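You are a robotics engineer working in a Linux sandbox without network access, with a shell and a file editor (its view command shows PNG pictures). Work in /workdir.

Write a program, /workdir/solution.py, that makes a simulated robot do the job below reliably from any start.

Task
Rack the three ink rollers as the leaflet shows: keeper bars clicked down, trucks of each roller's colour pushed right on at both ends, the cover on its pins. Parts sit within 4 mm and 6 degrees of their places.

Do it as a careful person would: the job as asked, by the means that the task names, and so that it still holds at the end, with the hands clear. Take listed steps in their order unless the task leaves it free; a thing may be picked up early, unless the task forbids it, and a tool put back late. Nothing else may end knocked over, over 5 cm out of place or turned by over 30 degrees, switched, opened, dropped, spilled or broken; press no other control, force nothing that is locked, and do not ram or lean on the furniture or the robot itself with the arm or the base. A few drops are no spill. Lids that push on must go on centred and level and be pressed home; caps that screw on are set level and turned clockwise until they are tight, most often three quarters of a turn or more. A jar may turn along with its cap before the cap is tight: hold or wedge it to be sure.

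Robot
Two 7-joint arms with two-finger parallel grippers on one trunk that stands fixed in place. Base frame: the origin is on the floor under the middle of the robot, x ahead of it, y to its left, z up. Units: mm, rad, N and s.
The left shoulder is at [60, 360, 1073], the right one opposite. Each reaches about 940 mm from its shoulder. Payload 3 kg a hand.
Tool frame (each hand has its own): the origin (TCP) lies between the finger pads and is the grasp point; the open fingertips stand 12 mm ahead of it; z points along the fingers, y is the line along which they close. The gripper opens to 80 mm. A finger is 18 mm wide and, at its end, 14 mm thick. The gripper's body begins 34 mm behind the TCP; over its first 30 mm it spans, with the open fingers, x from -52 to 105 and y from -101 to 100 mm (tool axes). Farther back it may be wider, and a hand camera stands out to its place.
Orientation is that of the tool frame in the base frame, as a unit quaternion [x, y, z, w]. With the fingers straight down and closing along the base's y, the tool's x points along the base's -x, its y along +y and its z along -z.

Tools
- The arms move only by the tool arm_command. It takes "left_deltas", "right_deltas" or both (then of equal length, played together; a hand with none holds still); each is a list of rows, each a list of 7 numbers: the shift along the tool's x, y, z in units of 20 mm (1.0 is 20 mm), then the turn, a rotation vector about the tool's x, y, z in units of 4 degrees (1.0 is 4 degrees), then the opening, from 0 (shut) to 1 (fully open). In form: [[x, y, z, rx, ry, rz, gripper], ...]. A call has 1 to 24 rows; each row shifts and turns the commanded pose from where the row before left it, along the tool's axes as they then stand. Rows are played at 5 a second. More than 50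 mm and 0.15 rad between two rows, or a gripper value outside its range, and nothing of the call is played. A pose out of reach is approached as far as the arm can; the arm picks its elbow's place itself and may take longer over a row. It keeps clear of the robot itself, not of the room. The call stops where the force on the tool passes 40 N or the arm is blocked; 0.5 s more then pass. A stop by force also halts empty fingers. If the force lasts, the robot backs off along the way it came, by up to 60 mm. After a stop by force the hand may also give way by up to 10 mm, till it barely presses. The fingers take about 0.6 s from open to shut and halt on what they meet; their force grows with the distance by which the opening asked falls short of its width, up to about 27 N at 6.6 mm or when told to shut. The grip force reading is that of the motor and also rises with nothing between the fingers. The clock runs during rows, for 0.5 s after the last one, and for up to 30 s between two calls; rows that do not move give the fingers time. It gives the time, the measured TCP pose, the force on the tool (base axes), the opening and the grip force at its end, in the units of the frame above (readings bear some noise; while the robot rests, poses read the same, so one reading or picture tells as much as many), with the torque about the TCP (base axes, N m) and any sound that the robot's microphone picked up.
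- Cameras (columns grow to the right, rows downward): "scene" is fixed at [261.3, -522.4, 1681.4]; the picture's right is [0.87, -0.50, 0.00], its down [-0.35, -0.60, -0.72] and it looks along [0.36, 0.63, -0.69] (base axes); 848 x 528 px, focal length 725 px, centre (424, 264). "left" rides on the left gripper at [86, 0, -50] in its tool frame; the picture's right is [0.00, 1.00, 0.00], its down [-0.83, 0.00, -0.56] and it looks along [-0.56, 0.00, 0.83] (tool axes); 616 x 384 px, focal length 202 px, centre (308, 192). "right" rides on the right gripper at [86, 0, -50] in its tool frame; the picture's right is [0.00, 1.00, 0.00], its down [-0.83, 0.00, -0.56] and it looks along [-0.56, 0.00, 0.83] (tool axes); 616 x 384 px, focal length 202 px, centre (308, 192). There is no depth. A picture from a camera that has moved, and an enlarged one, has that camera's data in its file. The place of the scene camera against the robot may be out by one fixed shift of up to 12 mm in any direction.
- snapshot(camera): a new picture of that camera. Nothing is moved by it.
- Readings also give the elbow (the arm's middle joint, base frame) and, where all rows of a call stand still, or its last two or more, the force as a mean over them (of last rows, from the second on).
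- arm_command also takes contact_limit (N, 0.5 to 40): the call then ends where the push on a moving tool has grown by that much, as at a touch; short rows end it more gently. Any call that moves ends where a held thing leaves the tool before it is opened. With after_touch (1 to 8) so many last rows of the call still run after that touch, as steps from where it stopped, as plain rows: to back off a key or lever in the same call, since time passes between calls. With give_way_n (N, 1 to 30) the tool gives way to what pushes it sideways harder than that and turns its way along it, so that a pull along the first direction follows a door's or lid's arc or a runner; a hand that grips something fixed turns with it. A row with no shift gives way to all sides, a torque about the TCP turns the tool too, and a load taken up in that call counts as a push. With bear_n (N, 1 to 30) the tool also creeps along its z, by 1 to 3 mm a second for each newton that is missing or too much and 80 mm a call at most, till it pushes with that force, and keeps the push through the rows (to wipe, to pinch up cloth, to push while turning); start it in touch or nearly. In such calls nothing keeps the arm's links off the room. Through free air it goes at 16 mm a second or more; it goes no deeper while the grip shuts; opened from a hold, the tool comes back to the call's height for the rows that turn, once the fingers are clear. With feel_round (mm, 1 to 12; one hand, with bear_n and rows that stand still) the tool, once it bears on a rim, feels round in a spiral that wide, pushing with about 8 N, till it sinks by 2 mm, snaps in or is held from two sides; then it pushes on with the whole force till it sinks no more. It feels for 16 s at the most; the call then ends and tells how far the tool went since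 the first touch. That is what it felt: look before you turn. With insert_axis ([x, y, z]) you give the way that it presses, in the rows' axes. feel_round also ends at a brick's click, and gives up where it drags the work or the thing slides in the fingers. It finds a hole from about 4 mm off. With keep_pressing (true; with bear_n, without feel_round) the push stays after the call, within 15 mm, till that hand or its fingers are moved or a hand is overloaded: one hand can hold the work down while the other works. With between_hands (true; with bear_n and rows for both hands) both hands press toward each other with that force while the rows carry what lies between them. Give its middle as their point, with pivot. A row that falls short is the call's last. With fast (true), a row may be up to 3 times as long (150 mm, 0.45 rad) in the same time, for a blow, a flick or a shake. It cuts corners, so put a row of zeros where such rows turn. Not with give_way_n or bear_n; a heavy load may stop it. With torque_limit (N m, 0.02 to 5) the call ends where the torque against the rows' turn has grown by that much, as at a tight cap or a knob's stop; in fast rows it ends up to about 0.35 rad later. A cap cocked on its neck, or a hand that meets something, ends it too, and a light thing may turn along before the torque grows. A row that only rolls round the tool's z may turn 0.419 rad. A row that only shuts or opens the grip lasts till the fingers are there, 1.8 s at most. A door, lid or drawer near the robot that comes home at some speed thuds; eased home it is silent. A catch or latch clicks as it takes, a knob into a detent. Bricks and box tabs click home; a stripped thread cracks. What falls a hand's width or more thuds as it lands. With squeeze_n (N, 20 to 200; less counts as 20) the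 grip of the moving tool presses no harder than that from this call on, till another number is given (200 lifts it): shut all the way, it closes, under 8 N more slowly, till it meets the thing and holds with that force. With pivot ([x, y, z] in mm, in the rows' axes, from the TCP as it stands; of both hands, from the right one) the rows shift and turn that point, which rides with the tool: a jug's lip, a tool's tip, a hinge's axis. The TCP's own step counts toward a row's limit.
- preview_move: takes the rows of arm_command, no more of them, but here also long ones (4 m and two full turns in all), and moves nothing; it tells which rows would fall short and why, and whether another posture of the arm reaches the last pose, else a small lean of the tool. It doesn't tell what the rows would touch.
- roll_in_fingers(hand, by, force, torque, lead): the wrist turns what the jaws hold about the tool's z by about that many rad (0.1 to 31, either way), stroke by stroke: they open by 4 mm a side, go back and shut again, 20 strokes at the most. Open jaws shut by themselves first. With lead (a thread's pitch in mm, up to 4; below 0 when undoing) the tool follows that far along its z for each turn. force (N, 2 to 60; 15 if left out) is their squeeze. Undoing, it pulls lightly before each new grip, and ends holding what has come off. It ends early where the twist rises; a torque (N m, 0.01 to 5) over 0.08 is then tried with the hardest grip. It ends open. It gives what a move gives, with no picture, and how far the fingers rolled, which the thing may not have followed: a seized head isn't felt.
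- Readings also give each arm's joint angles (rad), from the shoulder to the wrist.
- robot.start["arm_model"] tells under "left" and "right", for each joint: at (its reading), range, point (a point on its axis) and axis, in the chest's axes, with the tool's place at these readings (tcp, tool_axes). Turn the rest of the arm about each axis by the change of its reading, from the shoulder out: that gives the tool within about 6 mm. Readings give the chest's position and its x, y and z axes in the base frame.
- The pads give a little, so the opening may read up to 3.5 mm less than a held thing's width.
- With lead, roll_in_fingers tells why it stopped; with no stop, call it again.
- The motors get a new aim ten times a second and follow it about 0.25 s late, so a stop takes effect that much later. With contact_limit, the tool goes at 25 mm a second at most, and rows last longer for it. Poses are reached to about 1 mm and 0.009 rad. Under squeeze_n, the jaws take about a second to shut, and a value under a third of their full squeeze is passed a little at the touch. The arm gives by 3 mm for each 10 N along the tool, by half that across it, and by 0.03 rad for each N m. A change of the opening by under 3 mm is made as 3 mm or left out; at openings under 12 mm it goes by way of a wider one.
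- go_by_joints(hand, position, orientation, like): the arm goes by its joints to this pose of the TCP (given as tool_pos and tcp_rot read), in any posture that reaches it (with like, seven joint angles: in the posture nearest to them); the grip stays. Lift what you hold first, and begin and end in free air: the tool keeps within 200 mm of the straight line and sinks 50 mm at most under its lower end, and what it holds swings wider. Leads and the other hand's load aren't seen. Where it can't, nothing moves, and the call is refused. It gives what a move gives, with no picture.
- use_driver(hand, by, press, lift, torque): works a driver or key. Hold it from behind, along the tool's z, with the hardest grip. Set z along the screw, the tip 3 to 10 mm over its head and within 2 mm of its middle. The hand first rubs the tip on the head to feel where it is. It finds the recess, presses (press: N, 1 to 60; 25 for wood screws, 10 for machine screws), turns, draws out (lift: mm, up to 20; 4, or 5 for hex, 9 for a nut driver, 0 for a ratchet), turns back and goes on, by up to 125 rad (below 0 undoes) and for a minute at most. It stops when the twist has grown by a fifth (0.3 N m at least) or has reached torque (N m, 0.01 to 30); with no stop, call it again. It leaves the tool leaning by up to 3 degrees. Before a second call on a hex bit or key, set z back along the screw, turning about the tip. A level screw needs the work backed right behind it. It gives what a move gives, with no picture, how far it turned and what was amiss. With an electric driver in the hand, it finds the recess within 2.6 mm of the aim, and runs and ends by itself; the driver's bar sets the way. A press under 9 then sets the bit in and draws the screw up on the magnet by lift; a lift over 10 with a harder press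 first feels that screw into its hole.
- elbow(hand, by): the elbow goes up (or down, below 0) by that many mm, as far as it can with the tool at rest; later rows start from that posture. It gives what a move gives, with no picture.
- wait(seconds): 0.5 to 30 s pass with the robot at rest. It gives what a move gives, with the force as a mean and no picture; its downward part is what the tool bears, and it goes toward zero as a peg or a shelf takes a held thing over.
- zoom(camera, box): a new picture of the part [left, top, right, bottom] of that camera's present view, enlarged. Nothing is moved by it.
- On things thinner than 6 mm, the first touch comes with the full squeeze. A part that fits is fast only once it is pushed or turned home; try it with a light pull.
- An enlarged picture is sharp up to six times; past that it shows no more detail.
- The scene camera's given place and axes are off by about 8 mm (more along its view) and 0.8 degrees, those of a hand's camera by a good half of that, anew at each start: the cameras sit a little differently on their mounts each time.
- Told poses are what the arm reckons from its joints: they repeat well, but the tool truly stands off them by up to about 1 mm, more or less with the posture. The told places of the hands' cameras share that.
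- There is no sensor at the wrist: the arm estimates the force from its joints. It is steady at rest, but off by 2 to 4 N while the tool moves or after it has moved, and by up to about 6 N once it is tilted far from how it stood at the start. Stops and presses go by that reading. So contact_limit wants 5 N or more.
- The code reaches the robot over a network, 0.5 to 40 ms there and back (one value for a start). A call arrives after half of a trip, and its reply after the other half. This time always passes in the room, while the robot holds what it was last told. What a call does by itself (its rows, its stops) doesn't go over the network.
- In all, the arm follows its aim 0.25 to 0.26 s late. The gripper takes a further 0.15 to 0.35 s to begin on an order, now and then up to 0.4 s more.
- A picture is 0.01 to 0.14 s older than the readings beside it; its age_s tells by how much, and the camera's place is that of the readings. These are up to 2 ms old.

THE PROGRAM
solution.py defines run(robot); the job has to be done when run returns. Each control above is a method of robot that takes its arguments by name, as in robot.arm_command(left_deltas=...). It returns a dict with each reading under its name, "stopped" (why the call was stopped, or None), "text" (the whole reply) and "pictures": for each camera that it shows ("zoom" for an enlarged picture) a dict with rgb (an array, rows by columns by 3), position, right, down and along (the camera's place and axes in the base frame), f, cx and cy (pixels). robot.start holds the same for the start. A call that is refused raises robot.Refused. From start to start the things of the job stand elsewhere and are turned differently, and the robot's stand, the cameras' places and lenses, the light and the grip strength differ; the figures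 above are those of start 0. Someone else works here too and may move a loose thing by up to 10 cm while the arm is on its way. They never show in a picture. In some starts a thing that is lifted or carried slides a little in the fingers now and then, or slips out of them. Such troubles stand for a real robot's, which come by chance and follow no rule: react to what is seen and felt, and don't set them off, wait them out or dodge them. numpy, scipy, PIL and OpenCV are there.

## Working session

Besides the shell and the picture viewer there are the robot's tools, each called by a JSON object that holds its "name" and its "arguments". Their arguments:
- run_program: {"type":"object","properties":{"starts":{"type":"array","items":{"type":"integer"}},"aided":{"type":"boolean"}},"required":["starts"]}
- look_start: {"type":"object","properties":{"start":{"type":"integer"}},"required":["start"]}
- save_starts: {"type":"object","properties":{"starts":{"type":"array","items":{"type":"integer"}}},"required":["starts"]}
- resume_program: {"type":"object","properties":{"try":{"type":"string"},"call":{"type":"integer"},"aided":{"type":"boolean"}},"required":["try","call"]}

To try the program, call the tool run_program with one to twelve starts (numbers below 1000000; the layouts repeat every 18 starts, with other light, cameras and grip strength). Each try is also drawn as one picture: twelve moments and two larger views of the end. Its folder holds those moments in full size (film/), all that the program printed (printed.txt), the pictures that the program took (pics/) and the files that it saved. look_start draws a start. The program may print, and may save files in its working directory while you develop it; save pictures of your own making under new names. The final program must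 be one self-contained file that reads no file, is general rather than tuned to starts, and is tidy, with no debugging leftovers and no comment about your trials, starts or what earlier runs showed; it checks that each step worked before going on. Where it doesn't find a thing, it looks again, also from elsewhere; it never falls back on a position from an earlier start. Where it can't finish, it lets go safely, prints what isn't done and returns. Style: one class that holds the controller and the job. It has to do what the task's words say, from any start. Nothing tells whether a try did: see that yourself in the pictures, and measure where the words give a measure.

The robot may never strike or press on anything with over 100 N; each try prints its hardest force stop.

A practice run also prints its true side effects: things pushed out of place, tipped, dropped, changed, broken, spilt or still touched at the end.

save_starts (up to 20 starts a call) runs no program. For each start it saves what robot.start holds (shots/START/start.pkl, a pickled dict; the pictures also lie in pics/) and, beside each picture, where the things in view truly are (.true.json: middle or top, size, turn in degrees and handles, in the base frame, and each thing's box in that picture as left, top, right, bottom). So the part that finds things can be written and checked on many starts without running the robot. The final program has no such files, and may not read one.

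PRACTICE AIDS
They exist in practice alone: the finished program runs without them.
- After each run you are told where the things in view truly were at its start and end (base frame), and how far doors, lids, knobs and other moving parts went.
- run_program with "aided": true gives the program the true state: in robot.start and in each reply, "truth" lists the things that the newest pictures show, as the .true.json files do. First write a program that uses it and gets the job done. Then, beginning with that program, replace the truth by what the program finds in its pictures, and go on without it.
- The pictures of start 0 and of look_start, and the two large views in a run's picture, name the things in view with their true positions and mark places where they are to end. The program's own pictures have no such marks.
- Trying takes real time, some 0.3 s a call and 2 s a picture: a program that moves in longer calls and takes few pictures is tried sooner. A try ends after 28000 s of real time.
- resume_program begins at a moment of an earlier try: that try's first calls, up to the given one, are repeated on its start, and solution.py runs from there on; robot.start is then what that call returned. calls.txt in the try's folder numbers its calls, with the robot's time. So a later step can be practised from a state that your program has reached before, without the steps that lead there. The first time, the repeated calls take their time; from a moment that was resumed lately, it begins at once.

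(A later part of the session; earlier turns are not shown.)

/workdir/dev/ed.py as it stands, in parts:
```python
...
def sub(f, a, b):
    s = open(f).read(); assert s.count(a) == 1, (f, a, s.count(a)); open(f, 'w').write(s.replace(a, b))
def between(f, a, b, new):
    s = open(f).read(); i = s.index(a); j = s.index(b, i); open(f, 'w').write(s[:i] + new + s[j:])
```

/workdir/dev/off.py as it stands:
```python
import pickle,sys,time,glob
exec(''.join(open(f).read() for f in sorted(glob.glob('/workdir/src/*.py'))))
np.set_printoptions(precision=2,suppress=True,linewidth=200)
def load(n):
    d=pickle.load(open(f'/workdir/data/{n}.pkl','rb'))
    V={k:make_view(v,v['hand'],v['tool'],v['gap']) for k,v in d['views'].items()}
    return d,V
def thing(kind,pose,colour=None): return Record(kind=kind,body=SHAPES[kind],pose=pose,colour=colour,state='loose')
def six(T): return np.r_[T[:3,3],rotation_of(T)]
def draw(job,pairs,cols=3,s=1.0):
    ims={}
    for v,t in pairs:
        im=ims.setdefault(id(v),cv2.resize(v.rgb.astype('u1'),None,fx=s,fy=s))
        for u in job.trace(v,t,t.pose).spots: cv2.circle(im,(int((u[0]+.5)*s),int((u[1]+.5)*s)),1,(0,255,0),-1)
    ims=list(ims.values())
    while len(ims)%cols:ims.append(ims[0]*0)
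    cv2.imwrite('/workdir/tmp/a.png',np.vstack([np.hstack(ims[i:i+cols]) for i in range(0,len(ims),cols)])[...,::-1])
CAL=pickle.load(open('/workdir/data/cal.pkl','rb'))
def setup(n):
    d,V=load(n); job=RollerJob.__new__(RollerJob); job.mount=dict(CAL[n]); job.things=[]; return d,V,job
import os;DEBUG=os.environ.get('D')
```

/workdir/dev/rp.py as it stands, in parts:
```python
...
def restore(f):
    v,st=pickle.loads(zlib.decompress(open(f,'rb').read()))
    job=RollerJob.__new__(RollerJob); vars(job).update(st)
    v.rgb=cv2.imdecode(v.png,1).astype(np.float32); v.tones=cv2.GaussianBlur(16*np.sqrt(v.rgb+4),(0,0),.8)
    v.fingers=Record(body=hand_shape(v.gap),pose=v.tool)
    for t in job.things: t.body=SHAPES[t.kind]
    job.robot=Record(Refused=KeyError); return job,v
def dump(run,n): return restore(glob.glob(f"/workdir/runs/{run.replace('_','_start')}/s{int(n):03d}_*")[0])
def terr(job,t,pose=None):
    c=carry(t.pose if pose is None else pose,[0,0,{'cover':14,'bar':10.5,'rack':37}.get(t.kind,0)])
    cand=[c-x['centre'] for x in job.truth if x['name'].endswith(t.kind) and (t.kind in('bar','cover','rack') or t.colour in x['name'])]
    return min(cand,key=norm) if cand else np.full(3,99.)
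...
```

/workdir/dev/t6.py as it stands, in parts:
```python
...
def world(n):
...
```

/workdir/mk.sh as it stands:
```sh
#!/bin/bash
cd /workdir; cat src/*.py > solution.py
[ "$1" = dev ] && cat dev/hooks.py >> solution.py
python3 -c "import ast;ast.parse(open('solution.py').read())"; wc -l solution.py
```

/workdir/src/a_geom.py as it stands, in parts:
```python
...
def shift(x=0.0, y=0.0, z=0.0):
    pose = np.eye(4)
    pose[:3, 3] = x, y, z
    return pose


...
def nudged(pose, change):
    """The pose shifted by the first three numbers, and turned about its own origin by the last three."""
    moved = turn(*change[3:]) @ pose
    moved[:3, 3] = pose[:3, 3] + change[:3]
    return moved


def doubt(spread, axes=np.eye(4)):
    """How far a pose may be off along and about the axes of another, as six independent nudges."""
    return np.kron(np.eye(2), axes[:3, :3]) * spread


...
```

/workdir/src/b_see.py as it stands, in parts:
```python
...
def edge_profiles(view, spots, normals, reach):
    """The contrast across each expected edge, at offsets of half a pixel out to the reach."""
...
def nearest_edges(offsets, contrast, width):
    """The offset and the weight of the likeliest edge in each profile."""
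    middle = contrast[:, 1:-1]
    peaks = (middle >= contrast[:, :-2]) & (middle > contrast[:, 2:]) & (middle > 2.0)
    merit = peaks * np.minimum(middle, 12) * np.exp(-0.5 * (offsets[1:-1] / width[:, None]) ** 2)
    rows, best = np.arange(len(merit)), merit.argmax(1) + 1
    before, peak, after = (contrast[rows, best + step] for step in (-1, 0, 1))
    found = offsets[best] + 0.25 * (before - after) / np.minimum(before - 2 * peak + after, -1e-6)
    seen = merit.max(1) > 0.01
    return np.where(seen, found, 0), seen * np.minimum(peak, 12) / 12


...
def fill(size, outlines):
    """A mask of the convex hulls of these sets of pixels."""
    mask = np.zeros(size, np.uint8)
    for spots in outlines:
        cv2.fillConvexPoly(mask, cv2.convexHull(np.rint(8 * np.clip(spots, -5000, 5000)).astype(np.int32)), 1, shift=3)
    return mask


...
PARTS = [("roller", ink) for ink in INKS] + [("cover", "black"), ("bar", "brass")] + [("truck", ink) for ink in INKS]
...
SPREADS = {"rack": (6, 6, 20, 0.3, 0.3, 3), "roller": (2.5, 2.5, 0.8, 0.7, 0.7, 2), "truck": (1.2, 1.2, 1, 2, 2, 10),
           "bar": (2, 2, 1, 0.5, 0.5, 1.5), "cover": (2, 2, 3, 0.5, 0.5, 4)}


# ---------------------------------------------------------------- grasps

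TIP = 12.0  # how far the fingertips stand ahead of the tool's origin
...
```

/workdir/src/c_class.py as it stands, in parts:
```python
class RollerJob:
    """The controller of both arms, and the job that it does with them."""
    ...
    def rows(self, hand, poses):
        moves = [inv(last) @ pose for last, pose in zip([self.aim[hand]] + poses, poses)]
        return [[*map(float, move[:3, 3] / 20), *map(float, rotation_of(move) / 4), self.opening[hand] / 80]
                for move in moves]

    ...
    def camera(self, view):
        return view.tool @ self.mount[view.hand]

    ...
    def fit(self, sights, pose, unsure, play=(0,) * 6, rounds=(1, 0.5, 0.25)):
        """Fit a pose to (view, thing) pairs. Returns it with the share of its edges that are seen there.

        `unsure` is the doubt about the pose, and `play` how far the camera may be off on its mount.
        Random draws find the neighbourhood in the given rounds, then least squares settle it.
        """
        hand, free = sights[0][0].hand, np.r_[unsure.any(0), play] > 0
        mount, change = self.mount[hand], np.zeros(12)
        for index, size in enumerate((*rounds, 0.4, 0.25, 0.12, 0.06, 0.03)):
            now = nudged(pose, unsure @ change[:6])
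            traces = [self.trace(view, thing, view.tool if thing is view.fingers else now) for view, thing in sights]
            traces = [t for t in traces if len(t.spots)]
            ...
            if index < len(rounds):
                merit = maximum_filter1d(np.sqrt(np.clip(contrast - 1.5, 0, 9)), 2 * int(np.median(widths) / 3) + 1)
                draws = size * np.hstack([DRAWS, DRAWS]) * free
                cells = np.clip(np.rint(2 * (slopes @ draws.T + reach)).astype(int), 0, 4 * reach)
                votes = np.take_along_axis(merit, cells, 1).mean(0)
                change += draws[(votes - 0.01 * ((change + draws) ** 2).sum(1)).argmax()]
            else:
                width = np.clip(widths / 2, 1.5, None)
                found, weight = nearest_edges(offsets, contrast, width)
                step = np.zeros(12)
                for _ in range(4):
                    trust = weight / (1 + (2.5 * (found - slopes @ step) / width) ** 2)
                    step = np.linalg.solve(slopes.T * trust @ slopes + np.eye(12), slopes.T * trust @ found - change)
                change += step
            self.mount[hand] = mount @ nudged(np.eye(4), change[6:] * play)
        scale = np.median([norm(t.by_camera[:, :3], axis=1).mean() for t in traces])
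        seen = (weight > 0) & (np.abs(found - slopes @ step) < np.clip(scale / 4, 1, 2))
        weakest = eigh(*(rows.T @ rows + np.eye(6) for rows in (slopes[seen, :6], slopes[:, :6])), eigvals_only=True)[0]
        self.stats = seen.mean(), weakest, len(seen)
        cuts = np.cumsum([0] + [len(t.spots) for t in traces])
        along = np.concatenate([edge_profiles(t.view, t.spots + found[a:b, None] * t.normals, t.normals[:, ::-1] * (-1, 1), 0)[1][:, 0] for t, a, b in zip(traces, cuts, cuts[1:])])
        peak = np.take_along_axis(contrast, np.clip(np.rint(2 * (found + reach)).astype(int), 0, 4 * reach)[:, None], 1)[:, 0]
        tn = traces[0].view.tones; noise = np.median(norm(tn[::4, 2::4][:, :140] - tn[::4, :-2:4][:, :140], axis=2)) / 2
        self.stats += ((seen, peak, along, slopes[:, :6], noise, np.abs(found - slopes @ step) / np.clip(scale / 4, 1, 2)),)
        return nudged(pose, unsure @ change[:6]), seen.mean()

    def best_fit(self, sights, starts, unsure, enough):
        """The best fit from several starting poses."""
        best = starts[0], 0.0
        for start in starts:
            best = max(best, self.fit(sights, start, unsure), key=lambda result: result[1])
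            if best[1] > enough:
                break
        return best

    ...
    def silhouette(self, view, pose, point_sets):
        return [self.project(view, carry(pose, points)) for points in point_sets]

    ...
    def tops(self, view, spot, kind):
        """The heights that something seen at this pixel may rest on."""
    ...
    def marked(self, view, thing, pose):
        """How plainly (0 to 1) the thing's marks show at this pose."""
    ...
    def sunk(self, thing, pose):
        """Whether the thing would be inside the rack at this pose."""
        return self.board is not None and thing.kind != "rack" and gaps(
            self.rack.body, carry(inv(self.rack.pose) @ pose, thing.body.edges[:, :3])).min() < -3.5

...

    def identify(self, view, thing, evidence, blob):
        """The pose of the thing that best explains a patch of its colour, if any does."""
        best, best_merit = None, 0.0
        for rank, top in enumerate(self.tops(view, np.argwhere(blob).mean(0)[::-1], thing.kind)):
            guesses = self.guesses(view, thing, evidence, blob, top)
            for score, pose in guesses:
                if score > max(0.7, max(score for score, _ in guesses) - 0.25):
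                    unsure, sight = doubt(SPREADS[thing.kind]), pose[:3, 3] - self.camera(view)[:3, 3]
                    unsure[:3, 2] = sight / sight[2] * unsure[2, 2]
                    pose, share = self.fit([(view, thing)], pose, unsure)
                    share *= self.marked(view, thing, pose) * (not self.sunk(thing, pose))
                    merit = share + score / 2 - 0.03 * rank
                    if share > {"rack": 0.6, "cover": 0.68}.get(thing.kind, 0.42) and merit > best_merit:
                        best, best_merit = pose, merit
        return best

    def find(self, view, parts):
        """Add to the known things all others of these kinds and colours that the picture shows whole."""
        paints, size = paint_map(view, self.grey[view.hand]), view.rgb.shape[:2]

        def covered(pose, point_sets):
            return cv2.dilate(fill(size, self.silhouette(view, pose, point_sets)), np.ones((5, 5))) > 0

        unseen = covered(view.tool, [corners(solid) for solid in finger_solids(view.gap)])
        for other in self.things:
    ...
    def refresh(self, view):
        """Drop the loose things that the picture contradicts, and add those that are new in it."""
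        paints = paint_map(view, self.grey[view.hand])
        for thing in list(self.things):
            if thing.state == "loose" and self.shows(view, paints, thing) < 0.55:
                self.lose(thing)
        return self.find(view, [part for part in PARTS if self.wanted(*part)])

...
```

```bash
cd /workdir; cat src/d_job.py
```

```text
    # ------------------------------------------------------------ planning

    def room(self, hand, pose, grip, obstacles, part=None):
        """How much spare room (up to 3 mm) the hand has on its way to a grasp. The fingers may touch the part."""
        skin_points, wanted = hand_skin(grip.opening)
        wanted, least = np.r_[wanted, 70.0], 3.0
        for back in (0, 12, 30, 60):
            tool = backed(pose @ grip.pose, back)
            points = np.vstack([carry(tool, skin_points), self.wrist(hand, tool)])
            least = min(least, (points[:, 2] - wanted).min() - self.board.pose[2, 3] + 12)
            for thing in obstacles:
                if least <= 0:
                    return least
                local = carry(inv(thing.pose), points)
                near = np.maximum(thing.body.low - local, local - thing.body.high).max(1) < wanted + 3
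                near &= wanted > 2 * (thing is part)
                least = (gaps(thing.body, local[near]) - wanted[near]).min(initial=least)
        return least

    def easiest(self, hand, grip, choices, budget, obstacles, part=None):
        """The cheapest of these (cost, pose) choices for a part that the hand can get to with this grasp."""
        def cost_of(cost, pose):
            tool = pose @ grip.pose
            change = distance(tool, self.aim[hand]) / 300 + norm(rotation_of(inv(tool) @ self.aim[hand])) / 60
            return cost + self.strain(hand, tool) + change * (part is not None), pose

        best = budget, None
        for cost, pose in sorted((cost_of(*choice) for choice in choices), key=lambda choice: choice[0]):
            spare = self.room(hand, pose, grip, obstacles, part) if cost < best[0] else 0
            if spare > 0 and cost + (3 - spare) ** 2 < best[0]:
                best = cost + (3 - spare) ** 2, pose
        return best

    def plan(self, parts, goals, final, obstacles, best=Record(cost=np.inf)):
        """The easiest way to take one of the parts to one of the (cost, pose) goals, if it beats the best so far."""
        least = min((cost for cost, _ in goals), default=np.inf)
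        for grip, part, hand in product(sorted(GRASPS[parts[0].kind], key=lambda g: g.cost), parts, HANDS):
            if grip.final or not final:
                starts = [(grip.cost, pose) for pose in twins(part.kind, part.pose) if grip.cost + least < best.cost]
                cost, start = self.easiest(hand, grip, starts, best.cost - least, obstacles, part)
                if start is not None:
                    cost, goal = self.easiest(hand, grip, [(cost + c, g) for c, g in goals], best.cost,
                                              without(obstacles, part))
                    if goal is not None:
                        best = Record(cost=cost, part=part, hand=hand, grasp=grip, start=start, goal=goal, final=final)
        return best

    def seats(self, task):
        seat = self.rack.pose @ task.seat
        return [(0, pose) for pose in (spun if task.kind == "truck" else twins)(task.kind, seat)]

    def rests(self, parts):
        """Poses in which such a part can be put down at the free places in front of the board, with their costs."""
        body, poses = parts[0].body, []
        others = np.vstack([carry(thing.pose, skin(block(thing.body.low, thing.body.high), 20))
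                            for thing in self.things if thing.kind != "board" and (thing is not parts[0] or parts[1:])])
        for rank, spot in enumerate(SPOTS.get(parts[0].kind, SPOTS["other"])):
            for cost, rest in PUTS[parts[0].kind]:
                points = carry(rest, body.points)
                place = self.board.pose @ shift(*spot, -12 - points[:, 2].min())
                if (np.abs(carry(inv(place), others)) - np.abs(points).max(0))[:, :2].max(1).min() > 55:
                    poses.append((15 + cost + rank, place @ rest))
        return poses

    def make_way(self, part, depth):
        """A plan that takes something away which keeps the hand from the part."""
        fixed = [thing for thing in self.things if thing.state != "loose" or thing is part]
        alone, plan = self.plan([part], self.rests([part]), False, fixed), Record(cost=np.inf)
        for other in without(self.things, part) if alone.cost < np.inf else []:
            if plan.cost == np.inf and self.room(alone.hand, alone.start, alone.grasp, [other]) <= 0:
                plan = self.plan([other], self.rests([other]), False, self.things)
                plan = self.make_way(other, depth - 1) if plan.cost == np.inf and depth else plan
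        return plan

    def choose(self, parts, task):
        """A plan that takes one of the parts to the task's seat, or to where it's easier to get at, or frees it."""
        seats = self.seats(task) if task and (task.kind, task.colour) == (parts[0].kind, parts[0].colour) else []
        plan = self.plan(parts, self.rests(parts), False, self.things, self.plan(parts, seats, True, self.things))
        for part in parts:
            plan = self.make_way(part, 2) if plan.cost == np.inf else plan
        if plan.cost == np.inf:
            for part in parts:
                self.lose(part)
            raise RuntimeError(f"there is no clear way to take the {parts[0].kind}")
        return plan

    def awkward(self):
        """A bar that lies on its side, or a small part that a filled rack would keep the hands from, if there is one."""
        filled = self.things + [make_thing(task.kind, task.colour, self.rack.pose @ task.seat) for task in self.tasks[:-1]]
        for part in self.things:
            if part.state == "loose" and part.kind in ("bar", "truck"):
                lying = part.kind == "bar" and part.pose[2, 2] < 0.7
                if lying or self.plan([part], self.rests([part]), False, filled, Record(cost=45)).cost == 45:
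                    return [part]
        return []

    # ------------------------------------------------------------ handling

    def look_closely(self, hand, part):
        """Find the part anew from just above it. Returns it, or None if it isn't there any more."""
        self.forget(part)
        bounds = cube((part.body.low + part.body.high) / 2, (part.body.high - part.body.low) / 2 + 22)
        self.refresh(self.look(hand, carry(part.pose, bounds)))
        for found in self.loose(part.kind, part.colour):
            if distance(found.pose, part.pose) < 20:
                return found
        self.lose(part)
        return None

    def approach(self, parts, task):
        """Bring a hand over one of the parts. Returns a plan that a close look and the robot's reach confirm."""
        plan = self.choose(parts, task)
        for _ in range(4):
            hand, hover = plan.hand, backed(plan.start @ plan.grasp.pose, 60)
            self.opening[hand] = 60.0
            self.travel(hand, hover)
            part = self.look_closely(hand, plan.part)
            if part is None:
                raise RuntimeError(f"the {plan.part.kind} isn't where it was")
            plan = self.choose([part], task)
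            tools = [pose @ plan.grasp.pose for pose in (plan.start, plan.goal)]
            near = backed(tools[0], 60)
            if plan.hand == hand and distance(near, hover) < 20 and norm(rotation_of(inv(near) @ hover)) < 20:
                if self.reaches(hand, tools):
                    return plan
                self.shunned.append((hand, tools[self.reaches(hand, tools[:1])]))
                plan = self.choose([part], task)
        raise RuntimeError(f"no way to take the {plan.part.kind} held up")

    def pinch(self, hand, part, pose, grip):
        """Bring the open fingers round the part, which lies at this pose, and shut them."""
        tool, aside = pose @ grip.pose, shift(*pose[:3, 2] * grip.snug)
        self.opening[hand] = grip.opening
        self.follow(hand, steps(self.aim[hand], backed(aside @ tool, 50), 20))
        self.line_up(hand, backed(aside @ tool, 30))
        way = tool[:3, 3] - backed(tool, 1)[:3, 3]
        if self.push(hand, way, 30, 8, 3) and distance(self.tool(hand), aside @ tool) > 4:
            self.shunned.append((hand, tool))
            raise RuntimeError(f"the fingers met something on the way to the {part.kind}")
        if grip.snug:
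            self.push(hand, -pose[:3, 2], grip.snug + 0.7, 6, 1)
        self.set_fingers(hand, 0.0)
        if abs(self.gap(hand) - grip.width + 1) > 2.5:
            self.set_fingers(hand, grip.opening)
            raise RuntimeError(f"the fingers didn't get hold of the {part.kind}")
        part.state, part.hand, part.width, part.grasp, part.grip = "held", hand, grip.width, grip, inv(grip.pose)
        self.held = part

    def take(self, plan):
        hand = plan.hand
        self.pinch(hand, plan.part, plan.start, plan.grasp)
        if self.push(hand, UP, 25, 18, 5):
            self.release(0)
            raise RuntimeError(f"the {plan.part.kind} is caught on something")

    def release(self, back):
        part, self.held = self.held, None
        part.state = "loose"
        self.set_fingers(part.hand, part.grasp.opening)
        self.follow(part.hand, steps(self.aim[part.hand], backed(self.aim[part.hand], back), 12))

    def measure_held(self):
        """Measure how the part sits in the fingers."""
        part = self.held
        tool = self.tool(part.hand)
        bounds = cube((part.body.low + part.body.high) / 2, (part.body.high - part.body.low) / 2 + 10)
        view = self.look(part.hand, carry(part.pose, bounds))
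        slides = sorted(product((0, -4, 4, -8, 8), (0, 4, -4, 8), (0, -8, 8, -16, 16)), key=norm)
        starts = [tool @ shift(x, 0, z) @ turn(y=tilt) @ part.grip for x, z, tilt in slides]
        pose, share = self.best_fit([(view, part)], starts, doubt(PLAY[part.kind], tool), 0.6)
        if share < 0.35:
            raise RuntimeError(f"the {part.kind} can't be made out in the fingers")
        part.pose, part.grip = pose, inv(tool) @ pose

    def measure_rack(self, hand):
        """Measure where the rack stands now. What is seated in it goes along."""
        view = self.look_at_rack(hand)
        starts = [pose @ turn(z=yaw) for pose in around(self.rack.pose, (100, 100), 10) for yaw in (0, -8, 8)]
        pose, share = self.best_fit([(view, self.rack)], starts, doubt((3, 3, 0.7, 0.05, 0.05, 1.5)), 0.55)
        if share < 0.45:
            raise RuntimeError("the rack isn't where it was")
        moved, self.rack.pose = distance(pose, self.rack.pose), pose
        for task in self.tasks:
            if task.thing:
                task.thing.pose = pose @ task.seat
        return moved

    def put_down(self, goal):
        """Set the held part down on the table."""
        part = self.held
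        self.travel(part.hand, shift(z=25) @ goal @ inv(part.grip))
        self.measure_held()
        self.follow(part.hand, steps(self.aim[part.hand], shift(z=10) @ goal @ inv(part.grip), 8))
        self.push(part.hand, -UP, 12.5, 6, 1.5)
        self.release(50)

    def drive_home(self, task, goal):
        """Push the held part along its way on to the goal. Returns whether it got there."""
        part, way = self.held, self.rack.pose[:3, :3] @ task.way

        def short():
            return (goal[:3, 3] - part.pose[:3, 3]) @ way

        ahead, narrows = ENTRY[task.kind]
        if short() > ahead - narrows:
            self.push(part.hand, way, short() - ahead + narrows, 8, 1.5)
        if short() > ahead - narrows + 2.5:
            return False
        self.sounds.clear()
        if short() > 4:
            self.push(part.hand, way, short() - 3, 12, 3)
        if short() > 5.5 or task.kind == "truck":
            return short() <= 5.5
        if task.kind == "bar":
            for limit in (28, 36):
                for _ in range(6):
                    if "snap" not in "".join(self.sounds) and self.push(part.hand, way, 3, limit, 0.75):
                        break
            return "snap" in "".join(self.sounds)
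        self.push(part.hand, way, short() + (5 if task.kind == "cover" else 2.5), 14, 1)
        return short() < 3.5

    def seat(self, task, goal):
        """Bring the held part into its seat, and let go of it there."""
        part, hand, spin = self.held, self.held.hand, inv(self.rack.pose) @ goal

        def entry(sideways=(0, 0)):
            offset = np.dot(sideways, [(1, 0, 0), np.cross(task.way, (1, 0, 0))]) - ENTRY[task.kind][0] * task.way
            return self.rack.pose @ shift(*offset) @ spin @ inv(part.grip)

        for sideways in RETRIES:
            self.over_rack(hand, lambda: shift(z=35) @ entry())
            self.measure_held()
            self.follow(hand, steps(self.aim[hand], shift(z=30) @ entry(sideways), 12))
            self.line_up(hand, entry(sideways), 20 if task.kind == "truck" else 60)
            start = self.aim[hand]
            if self.drive_home(task, self.rack.pose @ spin):
                self.release(55)
                part.state, task.thing = "seated", part
                return
            self.follow(hand, steps(self.aim[hand], start, 5))
        raise RuntimeError(f"{task.name} won't go into its seat")

    def over_rack(self, hand, pose_of):
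        """Bring the hand to a pose that depends on the rack's, and measure the rack from there."""
        for _ in range(3):
            self.travel(hand, pose_of())
            if self.measure_rack(hand) < 10:
                break

    def press_on(self, task):
        """Push a truck along its shaft, right up to the rack's wall."""
        options = [(*self.easiest(hand, ASTRIDE, self.seats(task), np.inf, self.things, task.thing), hand)
                   for hand in HANDS]
        cost, pose, hand = min(options, key=lambda option: option[0])
        if pose is None:
            raise RuntimeError(f"there is no clear way to {task.name}")
        beyond = inv(self.rack.pose) @ pose @ ASTRIDE.pose
        task.thing.hand, self.opening[hand] = hand, 60.0
        self.over_rack(hand, lambda: shift(z=35) @ self.rack.pose @ beyond)
        self.opening[hand] = ASTRIDE.opening
        self.line_up(hand, self.rack.pose @ beyond)
        self.push(hand, self.rack.pose[:3, :3] @ task.way, 20, 8, 1.5)
        self.follow(hand, steps(self.aim[hand], self.rack.pose @ beyond, 6))
        self.opening[hand] = 60.0
        self.follow(hand, steps(self.aim[hand], shift(z=35) @ self.aim[hand], 12))

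    def offset_from_seat(self, task):
        """Measure a part at its seat. Returns its offset in the seat's frame, or None if it isn't seen there."""
        part, seat = task.thing, self.rack.pose @ task.seat
        bounds = cube((part.body.low + part.body.high) / 2, (part.body.high - part.body.low) / 2 + 20)
        view = self.look(part.hand, carry(seat, bounds))
        starts = [shift(*-out * self.rack.pose[:3, :3] @ task.way) @ seat for out in range(0, ENTRY[task.kind][0], 4)]
        spread = (0.7, 2, 0.5, 1, 1, 1) if task.kind in ("roller", "truck") else (1, 1, 1.5, 0.7, 0.7, 0.7)
        part.pose, share = self.best_fit([(view, part)], starts, doubt(spread, seat), 0.5)
        if share < 0.35 or self.shows(view, paint_map(view, self.grey[part.hand]), part) < 0.5:
            return None
        return inv(seat) @ part.pose

    def confirm(self, task):
        """See that the part is in its seat. If it isn't, it counts as loose again."""
        for _ in range(2 if task.kind == "truck" else 1):
            if task.kind == "truck":
                self.press_on(task)
            offset = self.offset_from_seat(task)
            if offset is not None and norm(offset[:3, 3]) < 3 and angle(offset[:3, 1], (0, 1, 0)) < 4.5:
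                task.thing.pose, task.done = self.rack.pose @ task.seat, True
                return
        self.lose(task.thing)
        task.thing = None
        raise RuntimeError(f"{task.name} isn't in its seat")

    def recover(self):
        """Put down what is held, and draw both hands up and away."""
        for hand in HANDS:
            self.aim[hand] = self.tool(hand)
        for hand in HANDS:
            if self.held and self.held.hand == hand:
                part = self.held
                grip = grasp(inv(part.grip), part.grasp.opening, part.width, 0, False)
                goal = self.easiest(hand, grip, self.rests([part]), np.inf, without(self.things, part))[1]
                if goal is None:
                    self.push(hand, -UP, 200, 8, 4)
                    self.release(0)
                else:
                    self.put_down(goal)
            if self.raised(self.aim[hand])[2, 3] > self.aim[hand][2, 3]:
                self.play(hand, steps(self.aim[hand], backed(self.aim[hand], 60), 15))

    # ------------------------------------------------------------ the job

    def attempt(self, action):
        """Do an action from a safe start, and report what goes wrong in it."""
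        try:
            self.recover()
            action()
        except (RuntimeError, self.robot.Refused) as trouble:
            print(f"Setback: {trouble}.")

    def persist(self, tries, done, action):
        """Repeat an action till its end is reached. Returns whether it is."""
        for _ in range(tries):
            if done():
                break
            self.attempt(action)
        return done()

    def move_out(self):
        """Bring an awkward part to the free table."""
        plan = self.approach(self.awkward(), None)
        self.take(plan)
        self.put_down(plan.goal)

    def advance(self, task):
        """Take a part for the task to its seat, or one move nearer to it."""
        if not task.thing:
            if not self.loose(task.kind, task.colour) and not self.search(task.kind, task.colour):
                raise LookupError(f"{task.name} is nowhere to be seen")
            plan = self.approach(self.loose(task.kind, task.colour), task)
            self.take(plan)
            if not plan.final:
                return self.put_down(plan.goal)
            self.seat(task, plan.goal)
        self.confirm(task)

    def work(self):
        if not self.persist(3, lambda: self.tasks, self.get_ready):
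            return
        for x, y in SWEEP[2::-1]:
            self.attempt(lambda: self.survey(carry(self.board.pose, (x, y, 0))))
        self.persist(12, lambda: not self.awkward(), self.move_out)
        # A truck that goes on at the right can draw its roller along, so those at the left are pressed on again.
        left_trucks = [task for task in self.tasks if task.kind == "truck" and task.seat[1, 3] > 0]
        for task in self.tasks[:-1] + left_trucks + self.tasks[-1:]:
            task.done = False
            if not self.persist(12, lambda: task.done, lambda: self.advance(task)):
                return

    def parked(self):
        return not self.held and all(distance(self.tool(hand), PARK[hand]) < 20 for hand in HANDS)

    def run(self):
        try:
            self.work()
        except LookupError as missing:
            print(f"Giving up: {missing}.")
        finally:
            self.persist(3, self.parked, lambda: [self.park(hand) for hand in HANDS])
        undone = [task.name for task in self.tasks if not task.done] if self.tasks else ["the whole job"]
        print("Not done: " + ", ".join(undone) + "." if undone else "The rollers are racked and covered.")


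def run(robot):
    RollerJob(robot).run()
```

```bash
cd /workdir; cat dev/hooks.py; echo ------; cat dev/rp.py; echo -----; cat dev/ed.py; echo ----; cat dev/t6.py; echo; cat dev/lg.sh; ls dev; ls; ls runs 2>/dev/null | tail -20
```

```text
# ======== dev hooks
import time as _t
np.set_printoptions(precision=1, suppress=True, linewidth=200)
_J = RollerJob
_LOG = open("log.txt", "w")
def _p(self, *a):
    print(f"[{self.reading.get('time_s', 0):.0f}s cpu{_t.process_time():.0f}]", *a, file=_LOG, flush=True)
def _six(T): return np.r_[T[:3, 3], rotation_of(T)]
_N = [0]
def _draw(self, view, things, tag):
    im = view.rgb.astype('u1').copy()
    for t in things:
        for u in self.trace(view, t, t.pose).spots: cv2.circle(im, (int(u[0] + .5), int(u[1] + .5)), 1, (0, 255, 0), -1)
    _N[0] += 1
    cv2.putText(im, f"{_N[0]} {tag}", (4, 16), 0, .55, (255, 255, 0), 2)
    cv2.imwrite(f"o{_N[0]:03d}_{tag}.jpg", im[..., ::-1])
    import zlib
    open(f"s{_N[0]:03d}_{tag}.pkl", 'wb').write(zlib.compress(self.dump, 1))
    return _N[0]
def _truth(self, t):
    tr = getattr(self, 'truth', None) or []
    c = carry(t.pose, [0, 0, {'cover': 14, 'bar': 10.5, 'rack': 37.5}.get(t.kind, 0)])
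    cand = [c - x['centre'] for x in tr if x['name'].endswith(t.kind) and (t.kind in ('bar', 'cover', 'rack') or t.colour in x['name'])]
    return f"err{min(cand, key=norm)}" if cand else ""
def _wrap(name, after=None, before=None):
    f = getattr(_J, name)
    def g(self, *a, **k):
        if before: before(self, *a)
        try: r = f(self, *a, **k)
        except RuntimeError as e:
            if not getattr(e, 'shown', 0):
                e.shown = 1; _p(self, 'RAISE', name, e)
                if name in ('measure_held', 'measure_rack'): _draw(self, self.last, [self.held or self.rack, self.rack], 'fail')
            raise
        if after: after(self, r, *a)
        return r
    setattr(_J, name, g)
def _look(self, r, *a):
    self.last = r
    import pickle
    v = Record(**{k: x for k, x in vars(r).items() if k not in ('rgb', 'tones')}, png=cv2.imencode('.png', r.rgb.astype('u1'))[1])
    self.dump = pickle.dumps((v, {k: x for k, x in vars(self).items() if k not in ('robot', 'reading', 'last', 'dump')}))
_wrap('look', _look)
def _bf(self, r, *a): self.share = r[1]
_wrap('best_fit', _bf)
_init = _J.__init__
def _init2(self, robot):
    job = self
    class R:
        start = robot.start; Refused = robot.Refused
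        def __getattr__(s, n):
            def call(**k):
                r = getattr(robot, n)(**k)
                if r.get('truth'): job.truth = r['truth']
                if r.get('stopped') or r.get('heard'): _p(job, '   !', r.get('stopped'), r.get('heard'))
                if n == 'preview_move' and 'every row is' not in r['text']: _p(job, '   preview', r['text'][:300])
                return r
            return call
    _init(self, R())
_J.__init__ = _init2
_wrap('find_rack', lambda s, r: _p(s, 'rack', _six(s.rack.pose), _truth(s, s.rack)))
_wrap('calibrate', lambda s, r, h: _p(s, 'cal', h, _six(inv(MOUNT) @ s.mount[h]), _six(s.rack.pose), _truth(s, s.rack)))
_wrap('read_leaflet', lambda s, r: _p(s, 'leaflet', r, s.share))
def _rf(s, r, v):
    n = _draw(s, v, [t for t in s.things if t.state == 'loose'], 'see')
    _p(s, 'see', n, *[f"{t.colour} {t.kind} {carry(inv(s.rack.pose), t.pose[:3, 3])} {_truth(s, t)};" for t in r])
_wrap('refresh', _rf)
def _ch(s, r, *a):
    tl = [p @ r.grasp.pose for p in (r.start, r.goal)]
    _p(s, 'plan', r.part.colour, r.part.kind, r.hand, 'final' if r.final else 'stage', f"cost {r.cost:.1f} g{[g is r.grasp for g in GRASPS[r.part.kind]].index(True)}",
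       *[f"{t[:3, 3]} yaw {s.heading(r.hand, t)[0]:.0f} tilt {angle(-UP, t[:3, 2]):.0f}" for t in tl])
_wrap('choose', _ch)
_wrap('pinch', lambda s, r, h, *a: _p(s, 'pinched', s.gap(h)))
_wrap('measure_held', lambda s, r: _p(s, 'held', _draw(s, s.last, [s.held], 'held'), f"{s.share:.2f}", _six(s.held.grip @ s.held.grasp.pose), _truth(s, s.held)))
_wrap('measure_rack', lambda s, r, h: _p(s, 'rack', _draw(s, s.last, [s.rack], 'rack'), f"{s.share:.2f} moved {r:.1f}", _truth(s, s.rack)))
_wrap('drive_home', lambda s, r, t, g: _p(s, 'drive', t.name, r, s.held.pose[:3, 3] - g[:3, 3], s.reading[s.held.hand + '_force']))
_wrap('offset_from_seat', lambda s, r, t: _p(s, 'offset', _draw(s, s.last, [t.thing], 'seat'), f"{s.share:.2f}", None if r is None else _six(r), _truth(s, t.thing)))
_wrap('put_down', lambda s, r, g: _p(s, 'put down'))
_wrap('lose', before=lambda s, t: _p(s, 'lose', t.colour, t.kind, t.pose[:3, 3]))
for _n in ('advance', 'move_out', 'get_ready', 'recover', 'press_on', 'survey'): _wrap(_n)
_wrap('run', lambda s, r: print(f"time {s.reading['time_s']:.0f} cpu {_t.process_time():.0f}"))
------
exec(open('/workdir/dev/off.py').read())
import zlib
def restore(f):
    v,st=pickle.loads(zlib.decompress(open(f,'rb').read()))
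    job=RollerJob.__new__(RollerJob); vars(job).update(st)
    v.rgb=cv2.imdecode(v.png,1).astype(np.float32); v.tones=cv2.GaussianBlur(16*np.sqrt(v.rgb+4),(0,0),.8)
    v.fingers=Record(body=hand_shape(v.gap),pose=v.tool)
    for t in job.things: t.body=SHAPES[t.kind]
    job.robot=Record(Refused=KeyError); return job,v
def dump(run,n): return restore(glob.glob(f"/workdir/runs/{run.replace('_','_start')}/s{int(n):03d}_*")[0])
def terr(job,t,pose=None):
    c=carry(t.pose if pose is None else pose,[0,0,{'cover':14,'bar':10.5,'rack':37}.get(t.kind,0)])
    cand=[c-x['centre'] for x in job.truth if x['name'].endswith(t.kind) and (t.kind in('bar','cover','rack') or t.colour in x['name'])]
    return min(cand,key=norm) if cand else np.full(3,99.)
COL={"grey":(128,128,128),"wood":(120,70,30),"green":(0,160,0),"pale":(255,255,200),"black":(0,0,0),"red":(255,0,0),"blue":(0,0,255),"brass":(255,200,0)}
def pm(v,grey):
    p=paint_map(v,grey); o=np.zeros(p.shape+(3,),'u1')
    for k,c in COL.items(): o[p==k]=c
    return o
def tile(ims,c=3,s=.8):
    ims=[cv2.resize(np.pad(i[:384,:616],((0,max(0,384-i.shape[0])),(0,max(0,616-i.shape[1])),(0,0))),None,fx=s,fy=s,interpolation=cv2.INTER_AREA) for i in ims]
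    while len(ims)%c: ims.append(ims[0]*0)
    cv2.imwrite('/workdir/tmp/a.png',np.vstack([np.hstack(ims[i:i+c]) for i in range(0,len(ims),c)])[...,::-1])
-----
A, B, C, D, H = 'src/a_geom.py', 'src/b_see.py', 'src/c_class.py', 'src/d_job.py', 'dev/hooks.py'
def sub(f, a, b):
    s = open(f).read(); assert s.count(a) == 1, (f, a, s.count(a)); open(f, 'w').write(s.replace(a, b))
def between(f, a, b, new):
    s = open(f).read(); i = s.index(a); j = s.index(b, i); open(f, 'w').write(s[:i] + new + s[j:])
----
exec(open('dev/off.py').read())
def world(n):
    d,V=load(n); r=d['rack']
    robot=Record(start={'arm_model':d['model'],'chest position':[0,0,1073],'left_tool_pos':[380,450,1030],'right_tool_pos':[380,-450,1030],'left_tcp_rot':[0,1,0,0],'right_tcp_rot':[0,1,0,0]})
    job=RollerJob(robot); job.mount=dict(CAL[n])
    job.rack=make_thing('rack','pale',shift(*r),'fixed'); job.things=[job.rack]
    job.find_board(V['wide']); job.learn_grey(V['wide']); job.learn_grey(V['s2'])
    leaflet=make_thing('leaflet','pale',None,'fixed'); usual=job.board.pose@shift(177,-25,-6); view=V['leaf']
    starts=[pose@turn(y=-60) for pose in around(usual,(20,140),20)]
    leaflet.pose,share=job.best_fit([(view,leaflet)],starts,doubt((8,12,3,.2,3,1.5)),.8)
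    panel=carry(leaflet.pose,list(product(range(165,246),range(95),[0])))
    im=sample(view.rgb,job.project(view,panel).reshape(81,95,2)); order=ink_order(im)
    job.things.append(leaflet); job.tasks=task_list(INKS)
    job.info=(six(job.board.pose)-np.r_[r+[45,0,0],0,0,0],round(share,2),six(leaflet.pose)-np.r_[r,0,0,0],order); job.im=im
    return d,V,job
if __name__=='__main__':
  ims=[]
  for n in map(int,sys.argv[1:] or range(18,36)):
    t0=time.time(); d,V,job=world(n); ims.append(job.im); print(n,*job.info,round(time.time()-t0,1)); t0=time.time(); seen=set(); out=[]
    for k in('s2','s0','s1'): job.refresh(V[k])
    for t in job.things[3:]:
            c=carry(t.pose,[0,0,{'cover':14,'bar':10}.get(t.kind,0)])
            cand=[(norm(c-x['centre']),i) for i,x in enumerate(d['truth']) if x['name'].endswith(t.kind) and (t.kind in('bar','cover') or t.colour in x['name'])]
            e,i=min(cand); x=d['truth'][i]
            if e<8: seen.add(i)
            if e>4.5 or t.kind=='bar' and min(t.pose[2,2],x['centre'][2]-760.5)<.5 or (t.kind=='truck' and abs(t.pose[2,1])>.2): out.append(f'{t.colour} {t.kind} e{e:.1f} z{t.pose[:3,2]} {c-d["rack"]}')
    miss=[x['name'] for i,x in enumerate(d['truth']) if i not in seen and 'rack' not in x['name'] and 'board' not in x['name'] and 'leaf' not in x['name']]
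    print('   ',round(time.time()-t0,1),len(job.things)-3,len(job.clues),'MISS' if miss else '',*miss,'|',*out)
    pickle.dump([(t.kind,t.colour,t.pose,t.state) for t in job.things],open(f'data/w{n}.pkl','wb'))
  cv2.imwrite('tmp/a.png',np.hstack(ims)[::-1,::-1,::-1])

#!/bin/bash
# lg.sh run pattern before after
f=$(ls -d /workdir/runs/$1*|tail -1)/log.txt
grep -n -m${5:-1} -B${3:-8} -A${4:-4} -E "$2" $f | sed -E 's/ cpu[0-9]+//; s/stopped in row/row/; s/the force on the tool changed by as much as was asked.*got/touch/; s/the commanded pose.*one//; s/ +/ /g' | cut -c1-${W:-190}
base.py
base2.py
collect.py
ed.py
hooks.py
lay.py
lg.sh
m1.py
m2.py
m3.py
m4.py
m5.py
m6.py
m7.py
m8.py
meas.py
mo.py
mont.py
off.py
q1.py
q2.py
q3.py
rp.py
sh.py
showall.py
showdata.py
t1.py
t10.py
t11.py
t12.py
t13.py
t14.py
t15.py
t16.py
t2.py
t3.py
t4.py
t5.py
t6.py
t7.py
t8.py
t9.py
data
dev
mk.sh
pics
runs
shots
solution.py
src
src_v1
start0
tmp
014_start28
014_start29
014_start30
014_start31
014_start32
014_start33
014_start34
014_start35
015_start19
016_start18
016_start19
017_start19
018_start54
018_start57
018_start60
018_start61
018_start70
018_start71
019_start70
020_start71
```

```bash
cd /workdir; cat dev/off.py; cat dev/mo.py; cat > /tmp/e1.py <<'EOF'
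exec(open('dev/ed.py').read())
sub(B, '''    """The offset and the weight of the likeliest edge in each profile."""''', '''    """The offset and the contrast of the likeliest edge in each profile."""''')
sub(B, "    return np.where(seen, found, 0), seen * np.minimum(peak, 12) / 12\n", '''    return np.where(seen, found, 0), seen * peak


def contrast_along(traces, offsets):
    """The contrast along the traced edges at these offsets, which is low where an edge does run that way."""
    splits = np.split(offsets, np.cumsum([len(t.spots) for t in traces]))
    return np.concatenate([edge_profiles(t.view, t.spots + offset[:, None] * t.normals, t.normals[:, ::-1] * (-1, 1),
                                         0)[1][:, 0] for t, offset in zip(traces, splits)])
''')
sub(C, "found, weight = nearest_edges(offsets, contrast, width)", "found, peak = nearest_edges(offsets, contrast, width)")
sub(C, "trust = weight / (1 +", "trust = np.minimum(peak / 12, 1) / (1 +")
between(C, "        seen = (weight > 0) &", "    def best_fit", '''        seen = (contrast_along(traces, found) < peak / 2) & (np.abs(found - slopes @ step) < np.clip(scale / 4, 1, 2))
        weakest = eigh(*(rows.T @ rows + np.eye(6) for rows in (slopes[seen, :6], slopes[:, :6])))[0][0]
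        return nudged(pose, unsure @ change[:6]), np.sqrt(seen.mean() * min(weakest, seen.mean()))

''')
sub(C, '''Returns it with the share of its edges that are seen there.

        `unsure`''', '''Returns it with a score (0 to 1) for the edges that are seen there.

        The score is low where few edges are seen, or none of those that fix the pose in some direction.
        `unsure`''')
EOF
python3 /tmp/e1.py; ./mk.sh; sed -n 1,80p dev/q1.py
```

```text
import pickle,sys,time,glob
exec(''.join(open(f).read() for f in sorted(glob.glob('/workdir/src/*.py'))))
np.set_printoptions(precision=2,suppress=True,linewidth=200)
def load(n):
    d=pickle.load(open(f'/workdir/data/{n}.pkl','rb'))
    V={k:make_view(v,v['hand'],v['tool'],v['gap']) for k,v in d['views'].items()}
    return d,V
def thing(kind,pose,colour=None): return Record(kind=kind,body=SHAPES[kind],pose=pose,colour=colour,state='loose')
def six(T): return np.r_[T[:3,3],rotation_of(T)]
def draw(job,pairs,cols=3,s=1.0):
    ims={}
    for v,t in pairs:
        im=ims.setdefault(id(v),cv2.resize(v.rgb.astype('u1'),None,fx=s,fy=s))
        for u in job.trace(v,t,t.pose).spots: cv2.circle(im,(int((u[0]+.5)*s),int((u[1]+.5)*s)),1,(0,255,0),-1)
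    ims=list(ims.values())
    while len(ims)%cols:ims.append(ims[0]*0)
    cv2.imwrite('/workdir/tmp/a.png',np.vstack([np.hstack(ims[i:i+cols]) for i in range(0,len(ims),cols)])[...,::-1])
CAL=pickle.load(open('/workdir/data/cal.pkl','rb'))
def setup(n):
    d,V=load(n); job=RollerJob.__new__(RollerJob); job.mount=dict(CAL[n]); job.things=[]; return d,V,job
import os;DEBUG=os.environ.get('D')
import sys,glob,cv2,numpy as np
ims=[]
for a in sys.argv[1:]:
    if '_' in a: d=sorted(glob.glob('/workdir/runs/'+a.replace('_','_start')))[-1]
    else: ims.append(cv2.imread(glob.glob(f'{d}/o{int(a):03d}_*')[0]))
ims=[cv2.resize(np.pad(i[:384,:616],((0,max(0,384-i.shape[0])),(0,max(0,616-i.shape[1])),(0,0))),None,fx=.8,fy=.8,interpolation=cv2.INTER_AREA) for i in ims]
c=min(3,len(ims))
while len(ims)%c: ims.append(ims[0]*0)
cv2.imwrite('/workdir/tmp/a.png',np.vstack([np.hstack(ims[i:i+c]) for i in range(0,len(ims),c)]))
1415 solution.py
exec(open('dev/rp.py').read())
rng=np.random.default_rng(0); out=[]
for f in sorted(glob.glob('runs/018_*/s*_*.pkl'))[int(sys.argv[1])::2]:
    tag=f.split('_')[-1][:-4]; job,v=restore(f)
    if 'start57' in f and int(f.split('/s')[-1][:3])>22 or tag=='fail': continue
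    eye=job.camera(v)[:3,3]
    if tag=='held': T=[(job.held,doubt(PLAY[job.held.kind],v.tool))]
    elif tag=='rack': T=[(job.rack,doubt((3,3,.7,.05,.05,1.5)))]
    elif tag=='seat':
        t=min([t for t in job.things if t.state=='seated'],key=lambda t:norm(t.pose[:3,3]-v.tool[:3,3])); T=[(t,doubt((0.7, 2, 0.5, 1, 1, 1) if t.kind in ("roller", "truck") else (1, 1, 1.5, 0.7, 0.7, 0.7),t.pose))]
    else:
        job.refresh(v); T=[(t,doubt(SPREADS[t.kind])) for t in job.things if t.state=='loose' and norm(terr(job,t))<14 and job.hidden(v,carry(t.pose,t.body.edges[:,:3]),t).mean()<.5]
    for t,U in T:
        if tag=='rack' and job.held and norm(terr(job,job.held))>4: continue
        base=shift(*-terr(job,t))@t.pose
        for k in range(6):
            off=np.zeros(3) if k==0 else (base[:3,1]*rng.choice([-1,1])*rng.uniform(5,20) if k<3 else rng.normal(size=3)*[12,12,1])
            job.stats=(0,0,0,None); p,s=job.fit([(v,t)],shift(*off)@base,U)
            out.append((f,tag if tag!='see' else 'see' if norm(eye-base[:3,3])<210 else 'far',t.kind,t.colour,k,norm(terr(job,t,p)),*job.stats))
pickle.dump(out,open(f'tmp/q{sys.argv[1]}.pkl','wb'))
```

```bash
cd /workdir; cat > /tmp/e2.py <<'EOF'
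exec(open('dev/ed.py').read())
between(C, "    def identify(self", "    def find(self", '''    def track(self, view, thing, pose):
        """Fit a resting thing near this pose. Returns the pose with its score."""
        unsure, sight = doubt(SPREADS[thing.kind]), pose[:3, 3] - self.camera(view)[:3, 3]
        unsure[:3, 2] = sight / sight[2] * unsure[2, 2]
        slides = (0, 6, -6, 12, -12, 18, -18) if thing.kind in ("roller", "bar") else (0,)
        pose, score = self.best_fit([(view, thing)], [pose @ shift(y=slide) for slide in slides], unsure, SURE)
        return pose, score * self.marked(view, thing, pose) * (not self.sunk(thing, pose))

    def identify(self, view, thing, evidence, blob):
        """The pose of the thing that best explains a patch of its colour, if any does."""
        best, best_merit = None, 0.0
        for rank, top in enumerate(self.tops(view, np.argwhere(blob).mean(0)[::-1], thing.kind)):
            guesses = self.guesses(view, thing, evidence, blob, top)
            for match, pose in guesses:
                if match > max(0.7, max(match for match, _ in guesses) - 0.25):
                    pose, score = self.track(view, thing, pose)
                    merit = score + match / 2 - 0.03 * rank
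                    if score > LEAST[thing.kind] and merit > best_merit:
                        best, best_merit = pose, merit
        return best

''')
sub(B, '''           "bar": (2, 2, 1, 0.5, 0.5, 1.5), "cover": (2, 2, 3, 0.5, 0.5, 4)}
''', '''           "bar": (2, 2, 1, 0.5, 0.5, 1.5), "cover": (2, 2, 3, 0.5, 0.5, 4)}
# The score of a fit that leaves no doubt, and the least that is believed.
SURE = 0.65
LEAST = {"rack": 0.1, "roller": 0.1, "truck": 0.1, "bar": 0.1, "cover": 0.1}
''')
EOF
python3 /tmp/e2.py; cat > dev/q4.py <<'EOF'
# scores of true and false identifications
exec(open('dev/rp.py').read())
exec(open('dev/t6.py').read().split("if __name__")[0].split('\n',1)[1])
out=[]
_id=RollerJob.identify; _tr=RollerJob.track
def tr(s,v,t,p):
    r=_tr(s,v,t,p); s.got.append(r); return r
def idn(s,v,t,e,b):
    s.got=[]; r=_id(s,v,t,e,b)
    if r is not None:
        sc=[q for p,q in s.got if p is r][0]; err=norm(terr(s,t,r))
        out.append((s.tag,t.kind,t.colour,sc,err,norm(r[:3,3]-s.camera(v)[:3,3]),b.sum()/max(1,fill(b.shape,s.silhouette(v,r,t.body.painted)).sum())))
        if err>14: return None
    return r
RollerJob.track=tr; RollerJob.identify=idn
k=int(sys.argv[1])
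for n in range(18+k,36,2):
    d,V,job=world(n); job.truth=d['truth']; print(n,job.info[1:],flush=True)
    for key in V:
        if key in('leaf',) or V[key].f>600: continue
        job.things=job.things[:3]; job.tag=f'{n}{key}'; job.refresh(V[key])
for f in sorted(glob.glob('runs/018_*/s*_see.pkl'))[k::2]:
    if 'start57' in f and int(f.split('/s')[-1][:3])>22: continue
    job,v=restore(f); job.tag=f[14:-8]; job.things=[t for t in job.things if t.state!='loose']
    if job.held: continue
    job.find(v,PARTS)
pickle.dump(out,open(f'tmp/q{k}.pkl','wb'))
EOF
export OMP_NUM_THREADS=1; time (python3 dev/q4.py 0 > tmp/o0 2>&1 & python3 dev/q4.py 1 > tmp/o1 2>&1; wait); cat tmp/o0 tmp/o1 | cut -c1-150; python3 -c "
import pickle;d=pickle.load(open('data/18.pkl','rb'));print({k:round(v['f']) for k,v in d['views'].items()})"
```

```text
18 (np.float64(0.85), array([230.46,  13.81,  -7.4 ,   0.3 , -60.14,   0.54]), ['black', 'red', 'blue'])
20 (np.float64(1.0), array([224.48,  -8.62,  -5.08,  -0.96, -60.27,  -2.02]), ['black', 'red', 'blue'])
22 (np.float64(1.0), array([227.5 ,   1.19,  -5.61,   0.07, -60.06,   0.4 ]), ['black', 'red', 'blue'])
24 (np.float64(1.0), array([228.53, -73.61,  -4.06,  -0.39, -60.16,  -0.66]), ['black', 'red', 'blue'])
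26 (np.float64(1.0), array([219.2 ,   8.49,  -6.24,  -0.16, -60.1 ,  -0.36]), ['black', 'red', 'blue'])
28 (np.float64(1.0), array([225.48, -27.67,  -5.9 ,   0.15, -60.08,   0.18]), ['black', 'red', 'blue'])
30 (np.float64(1.0), array([224.81,  11.8 ,  -5.93,   0.46, -60.1 ,   0.87]), ['black', 'red', 'blue'])
32 (np.float64(1.0), array([222.2 ,   8.37,  -5.45,  -0.3 , -60.12,  -0.52]), ['black', 'red', 'blue'])
34 (np.float64(1.0), array([225.68, -27.47,  -6.13,   0.15, -60.17,   0.12]), ['black', 'red', 'blue'])
19 (np.float64(1.0), array([227.52,  -0.55,  -5.95,  -0.08, -60.07,   0.12]), ['black', 'red', 'blue'])
21 (np.float64(1.0), array([228.21,  -1.06,  -4.44,   0.02, -60.18,   0.04]), ['black', 'red', 'blue'])
23 (np.float64(1.0), array([222.53,  21.67,  -6.65,   0.61, -60.  ,   0.96]), ['black', 'red', 'blue'])
25 (np.float64(0.95), array([228.85, -19.81,  -6.19,   0.25, -59.96,   0.52]), ['black', 'red', 'blue'])
27 (np.float64(1.0), array([227.75,   0.56,  -5.96,   0.09, -60.17,   0.02]), ['black', 'red', 'blue'])
29 (np.float64(1.0), array([223.03, -17.4 ,  -6.8 ,   0.75, -59.99,   1.21]), ['black', 'red', 'blue'])
31 (np.float64(1.0), array([228.08,  -0.44,  -6.07,  -0.02, -60.02,   0.17]), ['black', 'red', 'blue'])
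33 (np.float64(1.0), array([225.93, -20.  ,  -6.56,   0.55, -60.1 ,   1.05]), ['black', 'red', 'blue'])
35 (np.float64(1.0), array([221.75,   3.87,  -6.19,  -0.03, -60.  ,   0.11]), ['black', 'red', 'blue'])
{'wide': 202, 'L0': 329, 'Lf0': 400, 'L1': 332, 'Lf1': 708, 'L2': 290, 'leaf': 495, 's0': 311, 's1': 300, 'R0': 442, 'Rf0': 400, 'R1': 436, 'Rf1': 700, 's2': 316}
real	4m39.816s
user	9m13.528s
sys	0m0.552s
```

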